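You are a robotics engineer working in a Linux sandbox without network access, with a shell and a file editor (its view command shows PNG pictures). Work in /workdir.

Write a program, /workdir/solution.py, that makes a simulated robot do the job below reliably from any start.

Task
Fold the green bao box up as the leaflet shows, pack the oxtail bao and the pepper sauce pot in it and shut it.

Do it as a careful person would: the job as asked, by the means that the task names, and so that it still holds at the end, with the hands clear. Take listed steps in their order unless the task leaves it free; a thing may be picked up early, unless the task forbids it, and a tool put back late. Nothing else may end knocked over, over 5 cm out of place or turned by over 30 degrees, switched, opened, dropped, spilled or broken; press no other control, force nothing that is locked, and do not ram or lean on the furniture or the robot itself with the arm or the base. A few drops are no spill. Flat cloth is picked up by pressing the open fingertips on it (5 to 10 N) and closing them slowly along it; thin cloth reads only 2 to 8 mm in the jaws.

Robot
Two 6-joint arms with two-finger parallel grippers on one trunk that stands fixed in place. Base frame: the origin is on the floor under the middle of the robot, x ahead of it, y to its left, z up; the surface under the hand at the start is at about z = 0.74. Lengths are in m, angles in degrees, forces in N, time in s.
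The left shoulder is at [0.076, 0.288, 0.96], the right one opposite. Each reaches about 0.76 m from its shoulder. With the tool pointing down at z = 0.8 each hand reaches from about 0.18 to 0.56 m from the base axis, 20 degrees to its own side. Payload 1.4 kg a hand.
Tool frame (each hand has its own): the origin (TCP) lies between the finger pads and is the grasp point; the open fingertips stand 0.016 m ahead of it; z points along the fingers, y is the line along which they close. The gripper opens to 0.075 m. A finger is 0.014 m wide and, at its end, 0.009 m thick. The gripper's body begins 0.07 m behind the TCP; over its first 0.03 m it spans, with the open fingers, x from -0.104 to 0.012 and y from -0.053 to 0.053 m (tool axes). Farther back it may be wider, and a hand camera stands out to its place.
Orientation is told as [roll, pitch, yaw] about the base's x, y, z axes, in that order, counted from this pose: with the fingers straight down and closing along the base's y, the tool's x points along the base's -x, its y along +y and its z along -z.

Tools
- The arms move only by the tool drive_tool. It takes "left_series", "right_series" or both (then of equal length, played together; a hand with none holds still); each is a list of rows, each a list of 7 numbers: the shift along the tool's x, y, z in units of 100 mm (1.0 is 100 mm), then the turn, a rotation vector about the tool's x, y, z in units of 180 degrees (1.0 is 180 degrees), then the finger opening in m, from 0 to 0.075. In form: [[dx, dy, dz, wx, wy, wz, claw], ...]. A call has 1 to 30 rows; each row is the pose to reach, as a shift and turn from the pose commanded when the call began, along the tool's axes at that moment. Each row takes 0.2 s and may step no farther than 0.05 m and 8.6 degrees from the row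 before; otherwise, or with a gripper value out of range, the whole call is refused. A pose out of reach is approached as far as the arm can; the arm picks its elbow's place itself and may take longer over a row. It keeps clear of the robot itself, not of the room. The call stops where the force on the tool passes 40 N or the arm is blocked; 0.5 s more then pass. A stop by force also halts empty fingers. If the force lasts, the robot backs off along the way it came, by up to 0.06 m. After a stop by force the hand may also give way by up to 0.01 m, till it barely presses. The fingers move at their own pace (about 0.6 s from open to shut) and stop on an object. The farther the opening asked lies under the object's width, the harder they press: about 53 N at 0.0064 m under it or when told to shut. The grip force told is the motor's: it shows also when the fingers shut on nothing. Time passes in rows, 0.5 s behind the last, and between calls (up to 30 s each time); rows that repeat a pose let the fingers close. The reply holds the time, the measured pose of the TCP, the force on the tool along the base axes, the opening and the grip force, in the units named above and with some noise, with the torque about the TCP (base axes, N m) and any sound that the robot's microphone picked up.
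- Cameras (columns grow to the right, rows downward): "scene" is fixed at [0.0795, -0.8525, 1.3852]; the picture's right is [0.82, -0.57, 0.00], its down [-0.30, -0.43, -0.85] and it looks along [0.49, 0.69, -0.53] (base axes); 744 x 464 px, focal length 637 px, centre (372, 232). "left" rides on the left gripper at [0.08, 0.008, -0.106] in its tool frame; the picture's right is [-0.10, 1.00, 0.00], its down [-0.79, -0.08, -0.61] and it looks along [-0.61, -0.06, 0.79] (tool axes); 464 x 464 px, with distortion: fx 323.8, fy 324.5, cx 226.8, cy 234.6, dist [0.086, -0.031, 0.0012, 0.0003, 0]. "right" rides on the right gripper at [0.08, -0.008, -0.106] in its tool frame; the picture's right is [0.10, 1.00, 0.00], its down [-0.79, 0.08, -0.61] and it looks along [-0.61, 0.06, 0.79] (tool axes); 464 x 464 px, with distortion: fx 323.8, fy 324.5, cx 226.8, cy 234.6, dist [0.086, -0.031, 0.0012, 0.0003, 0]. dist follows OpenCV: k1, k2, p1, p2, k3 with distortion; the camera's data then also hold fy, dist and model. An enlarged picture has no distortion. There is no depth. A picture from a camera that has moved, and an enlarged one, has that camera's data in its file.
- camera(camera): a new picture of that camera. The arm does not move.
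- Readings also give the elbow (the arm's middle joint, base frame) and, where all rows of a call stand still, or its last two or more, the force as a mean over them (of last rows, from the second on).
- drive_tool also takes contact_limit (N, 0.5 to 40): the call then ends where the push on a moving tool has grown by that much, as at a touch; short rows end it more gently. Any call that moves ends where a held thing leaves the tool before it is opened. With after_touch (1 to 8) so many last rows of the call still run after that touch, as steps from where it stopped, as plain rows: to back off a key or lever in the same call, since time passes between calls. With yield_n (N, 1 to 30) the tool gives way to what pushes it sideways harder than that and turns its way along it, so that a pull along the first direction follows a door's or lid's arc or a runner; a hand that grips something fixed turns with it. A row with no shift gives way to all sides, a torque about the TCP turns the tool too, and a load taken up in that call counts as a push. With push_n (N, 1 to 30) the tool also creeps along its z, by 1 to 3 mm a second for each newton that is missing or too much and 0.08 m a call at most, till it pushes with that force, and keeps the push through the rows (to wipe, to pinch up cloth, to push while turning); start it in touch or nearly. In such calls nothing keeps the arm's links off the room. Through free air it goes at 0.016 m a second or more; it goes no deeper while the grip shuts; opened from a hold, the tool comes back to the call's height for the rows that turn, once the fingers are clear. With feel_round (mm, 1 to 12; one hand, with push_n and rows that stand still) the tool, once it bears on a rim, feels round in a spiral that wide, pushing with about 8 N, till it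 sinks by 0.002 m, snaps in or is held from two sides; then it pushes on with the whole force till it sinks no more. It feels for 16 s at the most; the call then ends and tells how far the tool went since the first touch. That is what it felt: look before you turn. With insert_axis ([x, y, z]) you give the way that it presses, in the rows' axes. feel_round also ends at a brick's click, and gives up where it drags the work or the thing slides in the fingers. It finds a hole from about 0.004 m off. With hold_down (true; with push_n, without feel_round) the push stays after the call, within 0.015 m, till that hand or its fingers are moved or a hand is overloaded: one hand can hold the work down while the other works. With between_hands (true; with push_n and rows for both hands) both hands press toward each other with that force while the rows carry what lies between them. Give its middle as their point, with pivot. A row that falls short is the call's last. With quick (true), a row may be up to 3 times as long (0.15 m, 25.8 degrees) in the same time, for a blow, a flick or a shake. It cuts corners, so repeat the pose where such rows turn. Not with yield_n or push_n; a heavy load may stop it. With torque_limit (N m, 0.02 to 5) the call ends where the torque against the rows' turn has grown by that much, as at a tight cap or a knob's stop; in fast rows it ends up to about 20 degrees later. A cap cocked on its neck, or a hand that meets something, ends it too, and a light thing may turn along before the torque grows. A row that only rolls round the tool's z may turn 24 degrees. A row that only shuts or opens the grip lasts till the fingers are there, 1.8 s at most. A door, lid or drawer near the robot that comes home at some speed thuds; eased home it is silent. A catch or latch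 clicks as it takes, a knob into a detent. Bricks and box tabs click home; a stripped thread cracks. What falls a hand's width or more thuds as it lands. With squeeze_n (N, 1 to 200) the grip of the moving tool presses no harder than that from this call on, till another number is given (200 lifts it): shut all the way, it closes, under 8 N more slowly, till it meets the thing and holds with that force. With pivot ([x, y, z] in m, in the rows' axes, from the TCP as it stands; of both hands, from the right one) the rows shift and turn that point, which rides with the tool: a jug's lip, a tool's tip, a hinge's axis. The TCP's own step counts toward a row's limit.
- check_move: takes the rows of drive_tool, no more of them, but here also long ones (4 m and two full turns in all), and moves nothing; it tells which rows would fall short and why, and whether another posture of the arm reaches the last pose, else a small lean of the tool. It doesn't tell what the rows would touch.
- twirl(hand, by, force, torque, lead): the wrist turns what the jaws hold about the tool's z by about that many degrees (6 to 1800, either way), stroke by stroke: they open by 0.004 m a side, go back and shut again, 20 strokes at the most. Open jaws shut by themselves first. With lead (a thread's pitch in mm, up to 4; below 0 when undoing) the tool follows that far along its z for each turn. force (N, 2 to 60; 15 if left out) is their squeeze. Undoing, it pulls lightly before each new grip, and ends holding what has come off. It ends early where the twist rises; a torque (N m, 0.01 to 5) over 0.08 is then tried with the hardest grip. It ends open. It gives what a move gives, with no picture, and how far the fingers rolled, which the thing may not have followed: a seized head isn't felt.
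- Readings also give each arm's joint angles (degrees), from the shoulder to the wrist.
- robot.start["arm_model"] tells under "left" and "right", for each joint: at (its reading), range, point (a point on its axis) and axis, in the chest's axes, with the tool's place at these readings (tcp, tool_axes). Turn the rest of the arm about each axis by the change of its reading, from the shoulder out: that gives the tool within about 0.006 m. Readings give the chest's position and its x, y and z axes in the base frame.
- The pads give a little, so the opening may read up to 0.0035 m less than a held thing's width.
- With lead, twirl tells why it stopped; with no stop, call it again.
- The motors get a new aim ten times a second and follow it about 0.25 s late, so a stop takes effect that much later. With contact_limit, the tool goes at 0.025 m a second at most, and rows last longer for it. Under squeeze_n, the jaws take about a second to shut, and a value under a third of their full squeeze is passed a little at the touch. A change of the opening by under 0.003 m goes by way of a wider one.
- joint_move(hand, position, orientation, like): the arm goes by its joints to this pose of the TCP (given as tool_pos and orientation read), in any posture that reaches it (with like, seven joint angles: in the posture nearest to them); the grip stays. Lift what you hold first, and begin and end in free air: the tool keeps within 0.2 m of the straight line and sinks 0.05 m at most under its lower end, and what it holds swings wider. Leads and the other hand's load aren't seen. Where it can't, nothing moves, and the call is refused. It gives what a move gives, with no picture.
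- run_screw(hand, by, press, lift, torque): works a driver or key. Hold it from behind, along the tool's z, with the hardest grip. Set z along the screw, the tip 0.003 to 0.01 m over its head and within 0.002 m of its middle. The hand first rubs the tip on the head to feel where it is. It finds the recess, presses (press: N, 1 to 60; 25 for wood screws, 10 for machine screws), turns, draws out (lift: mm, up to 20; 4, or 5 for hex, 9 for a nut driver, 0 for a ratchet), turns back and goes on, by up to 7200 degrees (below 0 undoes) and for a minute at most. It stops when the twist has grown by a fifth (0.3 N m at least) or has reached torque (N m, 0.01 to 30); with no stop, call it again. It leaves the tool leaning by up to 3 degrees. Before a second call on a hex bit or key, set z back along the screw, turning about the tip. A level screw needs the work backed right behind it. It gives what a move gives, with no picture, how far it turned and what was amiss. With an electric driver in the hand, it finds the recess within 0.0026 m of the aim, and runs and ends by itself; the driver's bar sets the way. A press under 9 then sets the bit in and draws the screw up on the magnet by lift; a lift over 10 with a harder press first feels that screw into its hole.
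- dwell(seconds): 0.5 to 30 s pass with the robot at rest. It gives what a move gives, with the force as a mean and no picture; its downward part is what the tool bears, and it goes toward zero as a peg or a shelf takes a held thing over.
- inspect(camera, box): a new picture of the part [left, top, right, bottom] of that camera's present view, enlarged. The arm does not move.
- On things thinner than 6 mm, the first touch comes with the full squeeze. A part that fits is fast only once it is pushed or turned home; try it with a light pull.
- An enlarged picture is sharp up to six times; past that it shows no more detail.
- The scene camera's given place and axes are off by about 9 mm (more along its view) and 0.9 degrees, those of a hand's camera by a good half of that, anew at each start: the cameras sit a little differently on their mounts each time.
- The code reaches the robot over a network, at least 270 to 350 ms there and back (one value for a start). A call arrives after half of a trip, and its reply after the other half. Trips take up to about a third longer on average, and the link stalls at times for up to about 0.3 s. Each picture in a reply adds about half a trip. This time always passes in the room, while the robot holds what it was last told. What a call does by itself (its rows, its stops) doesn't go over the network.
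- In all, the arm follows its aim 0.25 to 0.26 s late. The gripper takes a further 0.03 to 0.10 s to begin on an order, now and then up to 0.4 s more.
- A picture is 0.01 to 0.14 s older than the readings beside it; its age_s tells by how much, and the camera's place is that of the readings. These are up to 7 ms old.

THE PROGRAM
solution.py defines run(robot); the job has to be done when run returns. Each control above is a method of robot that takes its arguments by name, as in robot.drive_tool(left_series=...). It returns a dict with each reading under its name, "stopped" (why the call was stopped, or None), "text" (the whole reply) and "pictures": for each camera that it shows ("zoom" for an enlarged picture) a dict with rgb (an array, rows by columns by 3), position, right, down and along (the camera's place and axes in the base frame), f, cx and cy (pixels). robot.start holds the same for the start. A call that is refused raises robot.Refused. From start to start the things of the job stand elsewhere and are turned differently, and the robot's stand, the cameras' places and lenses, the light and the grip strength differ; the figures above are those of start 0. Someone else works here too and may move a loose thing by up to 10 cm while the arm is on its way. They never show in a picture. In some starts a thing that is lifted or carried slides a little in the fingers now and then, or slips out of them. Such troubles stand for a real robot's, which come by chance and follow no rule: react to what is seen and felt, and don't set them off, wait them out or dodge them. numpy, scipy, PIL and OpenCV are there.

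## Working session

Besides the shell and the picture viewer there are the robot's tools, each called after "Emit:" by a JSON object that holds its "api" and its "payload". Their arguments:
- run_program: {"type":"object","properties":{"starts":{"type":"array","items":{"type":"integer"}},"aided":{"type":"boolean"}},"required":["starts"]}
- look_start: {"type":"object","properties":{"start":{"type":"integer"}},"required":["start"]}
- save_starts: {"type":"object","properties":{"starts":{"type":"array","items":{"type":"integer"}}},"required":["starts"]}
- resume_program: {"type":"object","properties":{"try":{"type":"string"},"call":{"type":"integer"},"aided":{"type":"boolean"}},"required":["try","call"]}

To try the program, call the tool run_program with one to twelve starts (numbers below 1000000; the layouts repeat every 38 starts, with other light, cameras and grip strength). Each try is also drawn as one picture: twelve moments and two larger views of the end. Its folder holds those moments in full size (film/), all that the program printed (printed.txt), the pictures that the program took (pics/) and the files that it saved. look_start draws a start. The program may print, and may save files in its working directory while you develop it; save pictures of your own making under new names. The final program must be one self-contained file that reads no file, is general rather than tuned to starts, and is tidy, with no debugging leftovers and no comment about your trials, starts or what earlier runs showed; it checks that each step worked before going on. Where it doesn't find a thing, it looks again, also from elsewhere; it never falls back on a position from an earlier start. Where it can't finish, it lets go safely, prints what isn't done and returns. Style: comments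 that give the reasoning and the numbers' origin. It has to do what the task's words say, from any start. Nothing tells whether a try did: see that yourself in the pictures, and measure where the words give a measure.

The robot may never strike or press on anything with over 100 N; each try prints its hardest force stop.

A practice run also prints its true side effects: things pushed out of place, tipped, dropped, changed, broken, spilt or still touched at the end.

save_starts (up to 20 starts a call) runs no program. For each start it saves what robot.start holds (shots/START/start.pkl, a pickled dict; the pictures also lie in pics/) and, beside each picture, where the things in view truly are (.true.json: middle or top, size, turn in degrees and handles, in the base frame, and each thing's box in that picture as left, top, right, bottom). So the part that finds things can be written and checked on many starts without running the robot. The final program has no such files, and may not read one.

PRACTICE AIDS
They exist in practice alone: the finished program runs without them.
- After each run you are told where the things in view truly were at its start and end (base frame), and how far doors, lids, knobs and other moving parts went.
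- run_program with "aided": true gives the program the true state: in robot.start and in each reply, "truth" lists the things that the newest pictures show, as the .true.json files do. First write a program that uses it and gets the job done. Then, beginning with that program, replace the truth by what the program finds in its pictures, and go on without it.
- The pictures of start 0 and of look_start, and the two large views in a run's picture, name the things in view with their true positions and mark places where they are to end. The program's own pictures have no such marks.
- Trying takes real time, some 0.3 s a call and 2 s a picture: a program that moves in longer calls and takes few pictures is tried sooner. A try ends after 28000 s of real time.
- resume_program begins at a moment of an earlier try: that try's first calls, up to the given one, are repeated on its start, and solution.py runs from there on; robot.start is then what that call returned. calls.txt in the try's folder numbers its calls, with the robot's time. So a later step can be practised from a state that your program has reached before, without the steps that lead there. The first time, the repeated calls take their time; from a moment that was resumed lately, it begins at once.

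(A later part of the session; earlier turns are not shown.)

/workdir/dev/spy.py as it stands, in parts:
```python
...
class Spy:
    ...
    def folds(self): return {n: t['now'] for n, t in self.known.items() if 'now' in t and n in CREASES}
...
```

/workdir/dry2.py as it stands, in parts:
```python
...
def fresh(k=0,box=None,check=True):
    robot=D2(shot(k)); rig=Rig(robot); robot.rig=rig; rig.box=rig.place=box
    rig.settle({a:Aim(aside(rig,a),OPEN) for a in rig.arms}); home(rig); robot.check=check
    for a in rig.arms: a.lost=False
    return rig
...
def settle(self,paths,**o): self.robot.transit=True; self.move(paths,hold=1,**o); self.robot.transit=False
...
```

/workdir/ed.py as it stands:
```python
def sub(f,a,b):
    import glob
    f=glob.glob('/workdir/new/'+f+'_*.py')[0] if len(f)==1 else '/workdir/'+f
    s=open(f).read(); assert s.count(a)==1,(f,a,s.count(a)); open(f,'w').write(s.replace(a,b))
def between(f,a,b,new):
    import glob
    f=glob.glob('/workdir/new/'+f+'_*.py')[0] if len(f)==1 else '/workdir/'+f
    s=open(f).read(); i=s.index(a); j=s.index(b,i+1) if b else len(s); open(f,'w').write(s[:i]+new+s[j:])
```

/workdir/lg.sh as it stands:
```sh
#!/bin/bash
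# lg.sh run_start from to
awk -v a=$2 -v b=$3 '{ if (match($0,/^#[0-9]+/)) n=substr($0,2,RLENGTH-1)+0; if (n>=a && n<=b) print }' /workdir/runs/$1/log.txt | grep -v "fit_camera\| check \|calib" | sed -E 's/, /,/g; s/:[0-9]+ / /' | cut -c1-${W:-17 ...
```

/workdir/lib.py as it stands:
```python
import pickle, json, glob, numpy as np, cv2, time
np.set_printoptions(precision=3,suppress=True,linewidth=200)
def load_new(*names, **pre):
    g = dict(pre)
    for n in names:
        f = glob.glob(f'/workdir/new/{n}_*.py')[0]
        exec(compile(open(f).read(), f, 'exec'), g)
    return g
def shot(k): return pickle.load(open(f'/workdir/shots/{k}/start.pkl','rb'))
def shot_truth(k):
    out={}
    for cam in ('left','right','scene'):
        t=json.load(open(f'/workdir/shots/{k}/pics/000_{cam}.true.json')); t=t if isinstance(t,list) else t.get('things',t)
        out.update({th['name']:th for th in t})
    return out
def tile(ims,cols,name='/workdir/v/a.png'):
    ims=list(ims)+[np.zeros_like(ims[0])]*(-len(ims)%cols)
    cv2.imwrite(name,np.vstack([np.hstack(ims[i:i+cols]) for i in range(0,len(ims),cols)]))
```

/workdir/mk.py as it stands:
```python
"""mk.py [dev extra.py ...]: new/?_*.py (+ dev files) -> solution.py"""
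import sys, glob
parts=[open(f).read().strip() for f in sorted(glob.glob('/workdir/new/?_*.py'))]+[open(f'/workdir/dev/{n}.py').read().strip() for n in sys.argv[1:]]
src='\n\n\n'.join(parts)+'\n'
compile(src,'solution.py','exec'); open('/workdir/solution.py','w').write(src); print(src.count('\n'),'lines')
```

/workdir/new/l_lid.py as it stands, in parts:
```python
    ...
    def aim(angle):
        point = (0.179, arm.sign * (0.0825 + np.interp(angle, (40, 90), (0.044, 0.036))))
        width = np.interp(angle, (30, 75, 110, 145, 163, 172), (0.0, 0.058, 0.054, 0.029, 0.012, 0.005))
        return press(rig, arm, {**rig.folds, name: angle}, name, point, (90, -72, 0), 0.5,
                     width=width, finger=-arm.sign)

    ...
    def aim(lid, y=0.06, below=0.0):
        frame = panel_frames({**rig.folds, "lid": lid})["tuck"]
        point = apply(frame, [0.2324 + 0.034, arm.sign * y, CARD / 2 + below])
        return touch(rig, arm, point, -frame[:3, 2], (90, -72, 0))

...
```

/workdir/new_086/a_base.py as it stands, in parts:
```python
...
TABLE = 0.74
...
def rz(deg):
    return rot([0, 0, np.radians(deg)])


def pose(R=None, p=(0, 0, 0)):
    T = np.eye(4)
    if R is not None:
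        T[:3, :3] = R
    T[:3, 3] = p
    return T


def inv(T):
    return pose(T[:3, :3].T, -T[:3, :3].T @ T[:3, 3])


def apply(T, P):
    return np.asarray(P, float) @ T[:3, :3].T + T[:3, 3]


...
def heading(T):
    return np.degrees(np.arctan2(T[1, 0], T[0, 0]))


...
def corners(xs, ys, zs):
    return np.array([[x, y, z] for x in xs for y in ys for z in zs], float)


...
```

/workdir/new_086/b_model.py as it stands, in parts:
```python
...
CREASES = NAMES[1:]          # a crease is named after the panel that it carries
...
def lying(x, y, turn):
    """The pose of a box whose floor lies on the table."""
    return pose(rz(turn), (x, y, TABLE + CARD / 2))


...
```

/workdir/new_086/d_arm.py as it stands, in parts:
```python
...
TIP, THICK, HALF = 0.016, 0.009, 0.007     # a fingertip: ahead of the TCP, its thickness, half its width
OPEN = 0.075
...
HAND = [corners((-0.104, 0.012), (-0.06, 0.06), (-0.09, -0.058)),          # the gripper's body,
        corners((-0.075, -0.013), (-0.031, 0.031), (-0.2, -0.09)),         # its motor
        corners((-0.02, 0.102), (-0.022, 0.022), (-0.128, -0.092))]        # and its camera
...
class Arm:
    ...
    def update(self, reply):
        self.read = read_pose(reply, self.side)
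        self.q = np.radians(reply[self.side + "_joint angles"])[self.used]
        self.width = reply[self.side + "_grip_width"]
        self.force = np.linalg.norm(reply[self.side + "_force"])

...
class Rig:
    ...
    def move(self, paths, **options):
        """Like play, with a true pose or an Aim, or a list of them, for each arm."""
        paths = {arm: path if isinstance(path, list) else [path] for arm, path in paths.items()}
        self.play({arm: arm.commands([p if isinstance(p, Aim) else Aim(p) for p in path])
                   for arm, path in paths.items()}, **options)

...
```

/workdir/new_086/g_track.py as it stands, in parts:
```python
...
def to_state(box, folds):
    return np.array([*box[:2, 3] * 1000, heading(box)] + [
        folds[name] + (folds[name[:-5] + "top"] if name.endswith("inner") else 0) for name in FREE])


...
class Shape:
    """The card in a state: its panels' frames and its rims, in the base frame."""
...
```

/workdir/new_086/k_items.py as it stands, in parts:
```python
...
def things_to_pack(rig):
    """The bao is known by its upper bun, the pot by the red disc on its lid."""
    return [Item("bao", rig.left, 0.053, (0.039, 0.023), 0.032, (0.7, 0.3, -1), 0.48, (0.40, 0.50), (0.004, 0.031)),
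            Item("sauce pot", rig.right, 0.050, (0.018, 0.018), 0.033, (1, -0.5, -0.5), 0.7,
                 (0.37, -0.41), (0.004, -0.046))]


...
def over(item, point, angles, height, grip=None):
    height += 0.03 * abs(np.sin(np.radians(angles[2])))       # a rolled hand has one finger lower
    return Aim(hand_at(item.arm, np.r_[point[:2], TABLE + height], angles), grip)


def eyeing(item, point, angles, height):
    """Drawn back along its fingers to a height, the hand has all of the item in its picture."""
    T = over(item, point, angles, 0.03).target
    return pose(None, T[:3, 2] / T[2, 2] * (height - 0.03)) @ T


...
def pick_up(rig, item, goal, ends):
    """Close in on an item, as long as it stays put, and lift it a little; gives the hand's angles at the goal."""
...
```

```bash
cd /workdir; awk -F'[# ]' '$2>=480 && $2<=590' runs/086_start79/sum.txt | cut -c1-150; W=190 ./lg.sh 086_start79 490 530
```

```text
#485 FAULT drop:pot:95
#487   RETREAT Stopped('provoked')
#492   see (421,6,1.1) rt=84 q82 | err 0.2 0.1 TRUE rt:88
#494   item sauce pot (417,57,0.0) 0.371 true (427,-128,-124.2)
#496   item sauce pot (420,57,0.0) 0.389 true (427,-128,-124.2)
#498   item sauce pot (424,-140,0.0) 0.958 true (427,-128,-124.2)
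#507   RETREAT Stopped('a pose was out of reach')
#513   see (419,16,4.7) rt=87 rw=-8 q81 | err 0.5 0.1
#515   item sauce pot (412,66,0.0) 0.366 true (427,-128,-124.2)
#517   item sauce pot (430,30,0.0) 0.406 true (427,-128,-124.2)
#519   item sauce pot (424,-140,0.0) 0.95 true (427,-128,-124.2)
#528   RETREAT Stopped('a pose was out of reach')
#534   see (417,24,5.8)  q81 | err 0.7 0.1
#536   item sauce pot (409,74,0.0) 0.378 true (427,-128,-124.2)
#538   item sauce pot (429,39,0.0) 0.381 true (427,-128,-124.2)
#540   item sauce pot (424,-140,0.0) 0.953 true (427,-128,-124.2)
#565   see (419,30,12.3) rt=85 q82 | err 0.7 0.1
#565 slide  t=1235 real=2603
#576   see (408,-0,-0.3) front=90 q81 | err 0.4 0.0
#576 STAGE fold the lid's wings and tuck
#579   see (408,-0,-0.3)  q81 | err 0.4 0.0
#579 fold_lid_flaps left t=1259 real=2675
#579 FAULT abort:fold_lid_flaps:3
#583   RETREAT Stopped('provoked')
#589   see (417,2,-0.4) tuck=45 rt=87 q82 | err 0.3 0.1 7s
#589 fold_lid_flaps left t=1290 real=2733
#493 _m R [9,-44,146] F [-3,-4,-1] w74.8 
==   item sauce pot (417,57,0.0) 0.371 true (427,-128,-124.2)
#495 _m R [-34,-225,168] F [0,-1,0] w74.8 
==   item sauce pot (420,57,0.0) 0.389 true (427,-128,-124.2)
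#497 _m R [-137,-363,205] F [-3,0,-2] w74.8 
==   item sauce pot (424,-140,0.0) 0.958 true (427,-128,-124.2)
#500 _m R [2,-174,120] F [-1,0,1] w74.8 
  item sauce pot (428,-129,0.0) 0.962 true (427,-128,-124.2)
       oxtail bao [0.422,0.053,0.763] -69.0 0
#503 _m R [7,-153,90] F [0,-1,3] w74.8 rw=-3 box(423,25,5.2)
  item sauce pot (426,-129,0.0) 0.951 true (427,-128,-124.2)
#506 _m R [29,-147,80] F [1,-3,8] w74.9 lid=-7 rw=-16 TILT 3
#507 _m R [26,-145,76] F [2,-5,14] w74.9 lid=-12 rw=-19
==   RETREAT Stopped('a pose was out of reach')
#508 _m R [-8,-168,127] F [-1,0,-1] w74.8 lid=-1 rw=-6 box(419,31,7.0)
#509 _m R [-71,-233,153] F [1,1,-1] w74.8 
#510 _m R [-48,-232,171] F [4,-1,0] w74.8 
==   see (419,16,4.7) rt=87 rw=-8 q81 | err 0.5 0.1
#514 _m R [8,-44,148] F [-6,-4,-2] w74.8 
==   item sauce pot (412,66,0.0) 0.366 true (427,-128,-124.2)
#516 _m R [-49,-232,169] F [1,0,0] w74.8 
==   item sauce pot (430,30,0.0) 0.406 true (427,-128,-124.2)
#518 _m R [-160,-362,203] F [0,1,0] w74.8 
==   item sauce pot (424,-140,0.0) 0.95 true (427,-128,-124.2)
#521 _m R [-6,-182,121] F [-1,-1,0] w74.8 
  item sauce pot (428,-129,0.0) 0.958 true (427,-128,-124.2)
       oxtail bao [0.417,0.06,0.763] -68.0 0
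#524 _m R [4,-162,87] F [0,-1,3] w74.8 lid=-3
  item sauce pot (426,-129,0.0) 0.946 true (427,-128,-124.2)
       oxtail bao [0.415,0.066,0.764] -67.0 1
#527 _m R [23,-157,77] F [1,-2,6] w74.9 lid=-10 rw=-10 box(417,38,8.0)
#528 _m R [23,-155,72] F [-1,-4,10] w74.9 rw=-13
==   RETREAT Stopped('a pose was out of reach')
#529 _m R [-5,-176,129] F [3,1,-1] w74.8 lid=-1 rw=-6
#530 _m R [-70,-239,155] F [0,0,0] w74.8 
```

```bash
cd /workdir; for r in runs/08[2-6]_*; do awk -v r=$r '/ t=[0-9]+ real/{step=$2" "$3} /RETREAT/ && !/provoked/{print r, step, $0}' $r/sum.txt; done | cut -c6-150 | grep -v "086_start79\|086_start81"; echo; for r in runs/08[2-6]_*; do grep -h "raise_back:\|_m " $r/log.txt >/dev/null; echo -n "${r:5} "; grep -c "^#[0-9]* raise_back" $r/sum.txt | tr '\n' ' '; done
```

```text
083_start40  #88   RETREAT Stopped('a pose was out of reach')
083_start40  #118   RETREAT Stopped('the item is no longer there')
083_start40  #140   RETREAT Stopped('the item is no longer there')
083_start40  #169   RETREAT Stopped('the item is no longer there')
083_start40  #191   RETREAT Stopped('the item is no longer there')
083_start40  #220   RETREAT Stopped('the item is no longer there')
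083_start40 FAILED Failure('the #222   RETREAT Failure('the sauce pot could not be moved out of the way')
083_start46 slide t=979 #430   RETREAT Stopped('the item is no longer there')
083_start46 slide t=979 #444   RETREAT Stopped('the item is no longer there')
083_start46 slide t=979 #457   RETREAT Stopped('the item is no longer there')
083_start46 slide t=979 #471   RETREAT Stopped('the item is no longer there')
083_start46 slide t=979 #484   RETREAT Stopped('the item is no longer there')
083_start46 slide t=979 #498   RETREAT Stopped('the item is no longer there')
083_start46 FAILED Failure('the #506   RETREAT Failure('the bao is not packed')
083_start50 slide t=981 #429   RETREAT Stopped('the item has slipped out')
084_start42 fold_side right #423   RETREAT Stopped('the item has slipped out')
084_start42 fold_lid_flaps left #466   RETREAT Stopped('the fingers missed the card')
084_start42 fold_lid_flaps left #474   RETREAT Stopped('the fingers missed the card')
084_start42 fold_lid_flaps left #482   RETREAT Stopped('the fingers missed the card')
084_start42 FAILED Failure("the #487   RETREAT Failure("the lid's left wing is not in")
085_start42 FAILED Stopped('a #134   RETREAT Stopped('a pose was out of reach')
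085_start42 FAILED Stopped('a #137   RETREAT Stopped('a pose was out of reach')
085_start42 FAILED Stopped('a #140   RETREAT Stopped('a pose was out of reach')
085_start53  #49   RETREAT Stopped('the item is no longer there')
085_start56  #53   RETREAT Stopped('stopped in row 3 (left hand): the held thing left the tool; the commanded pose is now the measured one')
085_start56 fold_side left #339   RETREAT Stopped('the side wall is stuck')
085_start56 FAILED Failure('the #457   RETREAT Failure('the left side wall is not locked')
086_start42  #71   RETREAT Stopped('the item is no longer there')
086_start42 FAILED Failure('the #641   RETREAT Failure('the lid does not stay shut')
086_start80  #81   RETREAT Stopped('the item is no longer there')
086_start80 fold_side right #471   RETREAT Stopped('stopped in row 4 (left hand): the held thing left the tool; the commanded pose is now the mea
086_start80 FAILED Failure('the #654   RETREAT Failure('the lid does not stay shut')
086_start82  #69   RETREAT Stopped('the item is no longer there')
086_start85 FAILED Failure('the #175   RETREAT Failure('the box could not be moved to where the hands reach it')
086_start86 fold_side right #440   RETREAT Stopped('the item is no longer there')

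082_start10 2 082_start15 2 082_start18 2 082_start19 2 083_start38 2 083_start40 0 083_start41 2 083_start43 2 083_start45 2 083_start46 2 083_start49 2 083_start50 2 084_start39 2 084_start42 2 084_start44 2 084_start47 2 084_start51 2 084_start55 2 084_start78 2 084_start84 2 085_start42 0 085_start48 2 085_start52 2 085_start53 2 085_start54 2 085_start56 2 085_start57 2 085_start76 2 086_start42 2 086_start79 2 086_start80 2 086_start81 6 086_start82 2 086_start83 2 086_start85 0 086_start86 2 
```

```bash
cd /workdir; for r in runs/08[2-5]_*; do echo -n "${r:5} "; grep "^#[0-9]* raise_back:" $r/log.txt | sed -n 1,3p | sed -E 's/^#[0-9]+ raise_back:[0-9]+ //; s/, /,/g' | tr '\n' '|' | cut -c1-170; echo; done | grep -v '^$'
```

```text
082_start10 L [182,146,36] F [0,0,1] w20.0 |L [185,108,18] F [-2,0,0] w20.0 |L [185,108,17] F [-2,-1,-1] w0.8 lw=31|
082_start15 L [185,148,30] F [-1,0,1] w20.0 |L [185,109,16] F [-3,1,1] w20.0 |L [185,108,15] F [1,1,0] w0.8 lw=27|
082_start18 L [182,148,31] F [4,0,-2] w19.6 |L [184,110,18] F [-5,1,2] w20.1 |L [185,109,18] F [2,0,1] w0.8 lw=28|
082_start19 L [185,149,33] F [1,-1,0] w20.3 |L [184,110,15] F [-1,1,1] w20.3 |L [183,109,16] F [1,0,1] w1.1 lw=29|
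083_start38 L [184,148,34] F [-6,-1,3] w19.6 |L [183,107,19] F [-4,0,1] w19.6 lw=26|L [185,108,17] F [-2,1,0] w0.9 lw=30|
083_start40 
083_start41 L [183,147,29] F [-1,-1,0] w19.5 |L [184,108,14] F [-5,0,2] w19.5 |L [184,107,14] F [-1,-1,1] w1.0 lw=27|
083_start43 L [182,146,35] F [-2,0,0] w20.5 |L [182,108,16] F [0,1,1] w20.5 |L [183,109,16] F [1,0,0] w1.0 lw=33|
083_start45 L [182,147,32] F [2,0,1] w20.2 |L [182,108,15] F [-5,0,2] w20.2 |L [183,109,15] F [0,0,0] w0.8 lw=29|
083_start46 L [185,145,33] F [0,0,0] w20.0  box(379,23,15.4)|L [186,105,16] F [-4,0,1] w20.0 |L [186,105,14] F [1,0,0] w1.0 lw=30|
083_start49 L [182,152,30] F [0,-1,0] w20.0 |L [184,111,16] F [1,1,-1] w20.0 |L [184,112,15] F [-2,0,1] w1.2 lw=29|
083_start50 L [184,147,33] F [0,1,0] w19.8 |L [184,108,18] F [-6,1,2] w19.8 |L [185,109,16] F [1,1,0] w0.7 lw=31|
084_start39 L [185,149,29] F [-6,-1,2] w19.9 |L [185,108,15] F [1,0,0] w19.9 |L [184,109,14] F [-1,0,0] w0.7 lw=26|
084_start42 L [182,148,33] F [1,0,0] w20.4 |L [182,109,15] F [-3,0,0] w20.4 |L [184,110,16] F [1,0,1] w0.9 lw=31|
084_start44 L [185,149,34] F [-1,0,1] w20.1 |L [184,111,16] F [-1,1,2] w20.1 |L [184,111,15] F [2,1,1] w1.0 lw=29|
084_start47 L [185,148,35] F [4,1,-1] w19.9 |L [185,111,15] F [4,1,-1] w19.9 |L [183,111,15] F [-1,0,0] w0.9 lw=31|
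084_start51 L [187,148,34] F [1,0,1] w19.6 |L [184,112,15] F [3,1,1] w19.6 |L [183,108,15] F [0,0,1] w0.5 lw=30|
084_start55 L [184,149,33] F [1,0,1] w20.1 |L [183,111,16] F [-7,0,2] w20.1 |L [183,110,16] F [-1,-1,1] w0.9 lw=29|
084_start78 L [184,149,35] F [4,0,-1] w20.2 |L [185,109,18] F [0,1,1] w20.2 |L [185,109,16] F [1,1,0] w1.1 lw=30|
084_start84 L [185,143,34] F [0,-1,0] w19.9 |L [184,105,15] F [-6,1,3] w19.9 |L [185,106,13] F [-1,0,0] w0.8 lw=31|
085_start42 
085_start48 L [183,148,33] F [2,2,0] w20.4 |L [182,110,16] F [-2,1,1] w20.4 |L [183,110,15] F [2,2,1] w0.7 lw=30|
085_start52 L [184,148,33] F [1,0,1] w20.1 |L [184,108,18] F [1,0,1] w20.1 |L [184,110,16] F [-1,0,1] w1.0 lw=29|
085_start53 L [187,146,33] F [-6,0,2] w20.1 |L [185,109,17] F [0,0,0] w20.1 |L [185,109,15] F [2,1,0] w0.9 lw=29|
085_start54 L [182,147,32] F [0,0,-1] w20.0 |L [184,106,16] F [-2,0,1] w20.0 |L [186,108,15] F [2,0,-1] w0.9 lw=29|
085_start56 L [185,148,33] F [-4,-1,2] w19.7 |L [186,112,20] F [3,2,0] w19.4 |L [185,111,19] F [2,2,1] w1.0 lw=29|
085_start57 L [187,149,32] F [-1,0,0] w20.3 |L [185,109,16] F [0,0,1] w20.1 |L [185,109,15] F [1,1,1] w1.1 lw=27|
085_start76 L [186,146,36] F [0,0,1] w20.2 |L [184,109,18] F [-1,0,1] w20.2 |L [186,110,17] F [2,0,0] w0.7 lw=32|
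```

```bash
cd /workdir; cat runs/08[2-6]_*/log.txt | grep -E "^#[0-9]+ (drag|hook|hold|_m)" | grep -oE " w[01]\.[0-9]" | sort | uniq -c | tr '\n' ' '; echo; cat runs/08[2-5]_*/log.txt | grep -E "^#[0-9]+ (raise_back|raise_side|grip_front|fold_lid_flaps)" | grep -oE " w[01]\.[0-9]" | sort | uniq -c | tr '\n' ' '; echo; for r in runs/08[2-5]_*; do grep -E "^#[0-9]+ (raise_back|raise_side|grip_front|fold_lid_flaps)" $r/log.txt | grep -E " w0\.[2-5]" | sed "s/^/${r:5} /" | cut -c1-110; done | head -20
```

```text
   1632  w0.0     618  w0.1     235  w0.2      81  w0.3      26  w0.4       1  w0.7      10  w0.8      13  w0.9      17  w1.0      28  w1.1      38  w1.2      35  w1.3      31  w1.4      27  w1.5      28  w1.6      18  w1.7 
     52  w0.0      15  w0.1      12  w0.2       2  w0.3       1  w0.5       2  w0.6      18  w0.7      20  w0.8      53  w0.9      81  w1.0     102  w1.1      58  w1.2     102  w1.3      92  w1.4      74  w1.5      35  w1.6       6  w1.7       2  w1.8 
082_start10 #164 raise_back:1245 R [-33, -57, 108] F [0, 0, -1] w0.3 
082_start18 #304 raise_side:1412 L [8, 249, 86] F [-2, 0, -1] w0.2 
083_start38 #293 raise_side:1415 L [10, 246, 85] F [-2, 1, 0] w0.2 
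083_start45 #294 raise_side:1415 L [9, 248, 85] F [-1, 0, -1] w0.2 
083_start46 #206 raise_back:1248 R [-33, -57, 109] F [-1, 1, -2] w0.2 
084_start42 #172 raise_back:1249 R [-33, -56, 108] F [-1, 0, -3] w0.2 
084_start42 #299 raise_side:1416 L [8, 250, 86] F [1, 0, 0] w0.2 
084_start51 #173 raise_back:1239 L [183, 108, 15] F [0, 0, 1] w0.5 lw=30
084_start51 #185 raise_back:1249 R [-33, -58, 108] F [1, 0, -3] w0.2 
084_start84 #204 raise_back:1249 R [-35, -59, 110] F [-1, -1, -1] w0.2 ro=0
085_start48 #299 raise_side:1430 L [8, 249, 88] F [-1, 1, 1] w0.3 
085_start52 #165 raise_back:1263 R [-33, -58, 108] F [2, 0, -2] w0.2 ro=0
085_start53 #184 raise_back:1263 R [-30, -56, 109] F [0, 0, -1] w0.2 
085_start53 #361 raise_side:1430 R [7, -250, 87] F [-3, 1, 0] w0.2 
085_start76 #164 raise_back:1263 R [-33, -56, 108] F [-1, 0, 0] w0.2 ro=0
```

```bash
cd /workdir; cat > e1.py <<'EOF'
from ed import sub, between
sub('h','# card reads about 1.1 mm, empty fingers 0.2 at the most','# card reads 0.5 to 1.8 mm, empty fingers 0.4 at the most')
sub('i','''    def aim(back, wing, grip=None, out=0.048, twist=None):''','''    def aim(back, wing, grip=None, out=0.048, twist=None, low=0.0):''')
sub('i','''(0.186, 0.0825 + out, 0)), grip)''','''(0.186, 0.0825 + out, -low)), grip)''')
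sub('i','''    rig.settle({arm: [aim(back, max(45, wing + 10), 0.02, 0.11), aim(back, wing + 4, 0.02, 0.09)]})
    rig.move({arm: aim(back, wing + 7)}, step=0.012)
    rig.move({arm: aim(back, wing + 7, 0.0)}, hold=5, squeeze_n=35)
''','''    steep = max(wing + 3, 31)                         # any flatter, the gripper's body meets the table
    low = 0.05 * np.sin(np.radians(steep - wing))     # puts the wing's edge midway between the fingertips
    rig.settle({arm: [aim(back, steep + 14, 0.024, 0.11), aim(back, steep, 0.024, 0.09, low=low)]})
    rig.move({arm: [aim(back, steep, out=0.068, low=low), aim(back, steep, 0.018)]}, step=0.012)
    rig.move({arm: aim(back, steep, 0.0)}, hold=5, squeeze_n=35)
''')
sub('k','''def grasp_angles(rig, item, goal, ends, like=None):''','''def caught(points, poses):
    """How many of these points the open hand would touch at these poses."""
    fingers = [corners((-0.02, HALF), (s * OPEN / 2, s * (OPEN / 2 + THICK)), (-0.058, TIP)) for s in (1, -1)]
    P = np.vstack([apply(inv(T), points) for T in poses])
    return sum(((P > part.min(0) - 0.005) & (P < part.max(0) + 0.005)).all(1).sum() for part in HAND + fingers)


def grasp_angles(rig, item, goal, ends, like=None):''')
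sub('k','''    options = []
    for start in product''','''    rims = Shape(to_state(rig.box, rig.folds)).point
    walls, options = rims[rims[:, 2] > TABLE + 0.02], []
    for start in product''')
sub('k','''        cost = abs(pitch + 18) + roll ** 2 / 6 + (
''','''        cost = abs(pitch + 18) + roll ** 2 / 6 + 10 * caught(walls, poses) + (
''')
sub('k','across the item, in reach, and leaning little.','across the item, in reach, clear and leaning little.')
EOF
python3 e1.py; cat > t_caught.py <<'EOF'
from dry2 import *
import time
rig=fresh(0,lying(0.421,0.006,1.1)); rig.folds.update({n:90 for n in CREASES}); rig.folds.update({'back':89,'lid':0,'tuck':0,'front':89,'left wing':0,'right wing':0})
items=things_to_pack(rig)
rims = Shape(to_state(rig.box, rig.folds)).point; walls=rims[rims[:,2]>TABLE+0.02]
for k,p,h in ((1,(0.427,-0.128),0),(1,(0.40,-0.16),0),(1,(0.47,-0.15),0),(1,(0.37,-0.41),0),(1,(0.33,-0.06),0),(0,(0.42,0.14),0),(0,(0.42,0.15),60),(0,(0.42,0.15),90),(0,(0.42,0.15),130),(0,(0.40,0.21),10),(0,(0.40,0.5),10)):
    it=items[k]; it.place=pose(rz(h),(*p,TABLE)); t=time.time()
    try:
        s,e=grasp_angles(rig,it,apply(rig.box,it.berth),[(90-it.arm.sign*heading(rig.box),-9)])
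        print(it.name,p,h,np.round(s),np.round(e),caught(walls,[eyeing(it,it.place[:3,3],s,0.12),over(it,it.place[:3,3],s,0.01).target]),'%.2f'%(time.time()-t))
    except Stopped as x: print(it.name,p,h,x)
EOF
python3 t_caught.py | grep -v "^#[12] "; python3 dry2.py 0 0 0 "back wall" | cut -c1-160 | head -30
```

```text
sauce pot (0.427, -0.128) 0 [ 90 -18 -12] [ 91. -18.  -9.] 0 0.07
sauce pot (0.4, -0.16) 0 [ 90 -18   0] [ 91. -18.  -9.] 0 0.08
sauce pot (0.47, -0.15) 0 [-60   6  12] [91.  6. -9.] 0 0.07
sauce pot (0.37, -0.41) 0 [ 60 -18   0] [ 91. -18.  -9.] 0 0.08
sauce pot (0.33, -0.06) 0 [-30 -18   0] [ 91. -18.  -9.] 0 0.08
bao (0.42, 0.14) 0 [  0. -42.  18.] [ 89. -42.  -9.] 10 0.03
bao (0.42, 0.15) 60 [120. -18. -12.] [ 89. -18.  -9.] 0 0.03
bao (0.42, 0.15) 90 [ 90. -18. -12.] [ 89. -18.  -9.] 0 0.03
bao (0.42, 0.15) 130 [ 50. -42.   0.] [ 89. -42.  -9.] 0 0.03
bao (0.4, 0.21) 10 [-10. -18.   0.] [ 89. -18.  -9.] 0 0.03
bao (0.4, 0.5) 10 [-10. -18.   0.] [ 89. -18.  -9.] 0 0.03
#1 {'right trunk': '-112 body[-0.06 -0.54  1.  ]'} 
#2 {'right trunk': '-98 camera[-0.05 -0.45  1.07]'} swing:228 < home:48
== fold the back wall up
#22 {'left trunk': '-21 j5[0.12 0.2  1.02]'} raise_back:71 < fold_back_wall:18
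#33 {'right card': '6 tip-1-right inner'} hold:9 < overfold_back:95 < fold_back_wall:20
   96 s
== fold the front wall up
   50 s
== fold the ears in
   106 s
== fold and lock the side walls
   184 s
== pack the bao and the pot
   64 s
== fold the lid's wings and tuck
#208 right margin 2 joint 4 row 16/24  fold_lid_flaps:46 < ready_lid:52 < fold_wings:60
   63 s
== shut the lid
   30 s
```

```bash
cd /workdir; cat > t_caught2.py <<'EOF'
from dry2 import *
rig=fresh(0,lying(0.405,0.0,0)); items=things_to_pack(rig)
for back,lid,front in ((89,0,89),(91,3,85),(87,-3,91)):
  rig.folds.update({n:90 for n in CREASES}); rig.folds.update({'back':back,'lid':lid,'tuck':0,'front':front,'left wing':0,'right wing':0})
  rims = Shape(to_state(rig.box, rig.folds)).point; walls=rims[rims[:,2]>TABLE+0.02]
  for it in items:
    print(it.name,[(p,int(caught(walls,[over(it,apply(rig.box,it.berth),(90,p,-9),0.012).target]))) for p in range(-42,31,12)])
EOF
python3 t_caught2.py | grep -v "^#[12] "
```

```text
bao [(-42, 102), (-30, 9), (-18, 0), (-6, 0), (6, 5), (18, 130), (30, 198)]
sauce pot [(-42, 83), (-30, 44), (-18, 0), (-6, 0), (6, 4), (18, 21), (30, 112)]
bao [(-42, 117), (-30, 16), (-18, 1), (-6, 0), (6, 16), (18, 145), (30, 203)]
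sauce pot [(-42, 98), (-30, 56), (-18, 11), (-6, 0), (6, 6), (18, 32), (30, 113)]
bao [(-42, 104), (-30, 14), (-18, 10), (-6, 9), (6, 13), (18, 137), (30, 199)]
sauce pot [(-42, 85), (-30, 49), (-18, 10), (-6, 9), (6, 13), (18, 29), (30, 113)]
```

```bash
cd /workdir; cat > e1.py <<'EOF'
from ed import sub, between
sub('k','''    `ends` are the yaws that it may have at the goal, each with a roll if that matters there.
''','''    `ends` gives the angles that it may have at the goal, from its pitch and roll at the item.
''')
sub('k','''            options += [(cost + 0.1 * abs(yaw - last), poses, start, (last, pitch, last_roll or roll))
                        for last, last_roll in ends]
''','''            options += [(cost + 0.1 * abs(yaw - end[0]), poses, start, end) for end in ends(pitch, roll)]
''')
sub('k','''pick_up(rig, item, item.parking, [(60, None), (30, None), (0, None)])''','''pick_up(rig, item, item.parking, lambda *lean: [(yaw, *lean) for yaw in (60, 30, 0)])''')
sub('k','''            angles = pick_up(rig, item, berth, [(90 - arm.sign * heading(rig.box), -9)])
''','''            angles = pick_up(rig, item, berth, into_box)
''')
sub('k','''    """Carry an item low up to the box, then over the side wall and down; the wrist leans off the lid."""
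    arm = item.arm
''','''    """Carry an item low up to the box, then over the side wall and down."""
    arm = item.arm

    def into_box(pitch, _):       # steep enough to pass the side wall, and rolled off the lid
        return [(90 - arm.sign * heading(rig.box), np.clip(pitch, -24, 0), -9)]

''')
EOF
python3 e1.py; sed -i 's/\[(90-it.arm.sign\*heading(rig.box),-9)\]/lambda p,r:[(90,np.clip(p,-24,0),-9)]/' t_caught.py; python3 t_caught.py | grep -v "^#[12] "; python3 dry2.py 0 0 0 "pack" | cut -c1-160 | head -30
cat > dev/faults.txt <<'EOF'
none
outside
abort:shut_lid:8
drop:pot:95 outside
abort:overfold_back:4 abort:erect_back:1 drop:bao:100
drop:bao:140 shove:lid:25:-10:3
drop:pot:130 outside
drop:bao:200
EOF
rm -rf dev/lock/*; python3 mk.py spy faults; rm -rf new_087; cp -r new new_087
```

```text
sauce pot (0.427, -0.128) 0 [ 90 -18 -12] [ 90 -18  -9] 0 0.08
sauce pot (0.4, -0.16) 0 [ 90 -18   0] [ 90 -18  -9] 0 0.09
sauce pot (0.47, -0.15) 0 [-60   6  12] [90  0 -9] 0 0.09
sauce pot (0.37, -0.41) 0 [ 60 -18   0] [ 90 -18  -9] 0 0.08
sauce pot (0.33, -0.06) 0 [-30 -18   0] [ 90 -18  -9] 0 0.08
bao (0.42, 0.14) 0 [  0. -42.  18.] [ 90 -24  -9] 10 0.03
bao (0.42, 0.15) 60 [120. -18. -12.] [ 90 -18  -9] 0 0.03
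bao (0.42, 0.15) 90 [ 90. -18. -12.] [ 90 -18  -9] 0 0.03
bao (0.42, 0.15) 130 [ 50. -42.   0.] [ 90 -24  -9] 0 0.03
bao (0.4, 0.21) 10 [-10. -18.   0.] [ 90 -18  -9] 0 0.05
bao (0.4, 0.5) 10 [-10. -18.   0.] [ 90 -18  -9] 0 0.04
#1 {'right trunk': '-112 body[-0.06 -0.54  1.  ]'} 
#2 {'right trunk': '-98 camera[-0.05 -0.45  1.07]'} swing:228 < home:48
== fold the back wall up
#22 {'left trunk': '-21 j5[0.12 0.2  1.02]'} raise_back:71 < fold_back_wall:18
   96 s
== fold the front wall up
   50 s
== fold the ears in
   106 s
== fold and lock the side walls
   184 s
== pack the bao and the pot
   64 s
== fold the lid's wings and tuck
#208 right margin 2 joint 4 row 16/24  fold_lid_flaps:46 < ready_lid:52 < fold_wings:60
   63 s
== shut the lid
   30 s
2215 lines
```

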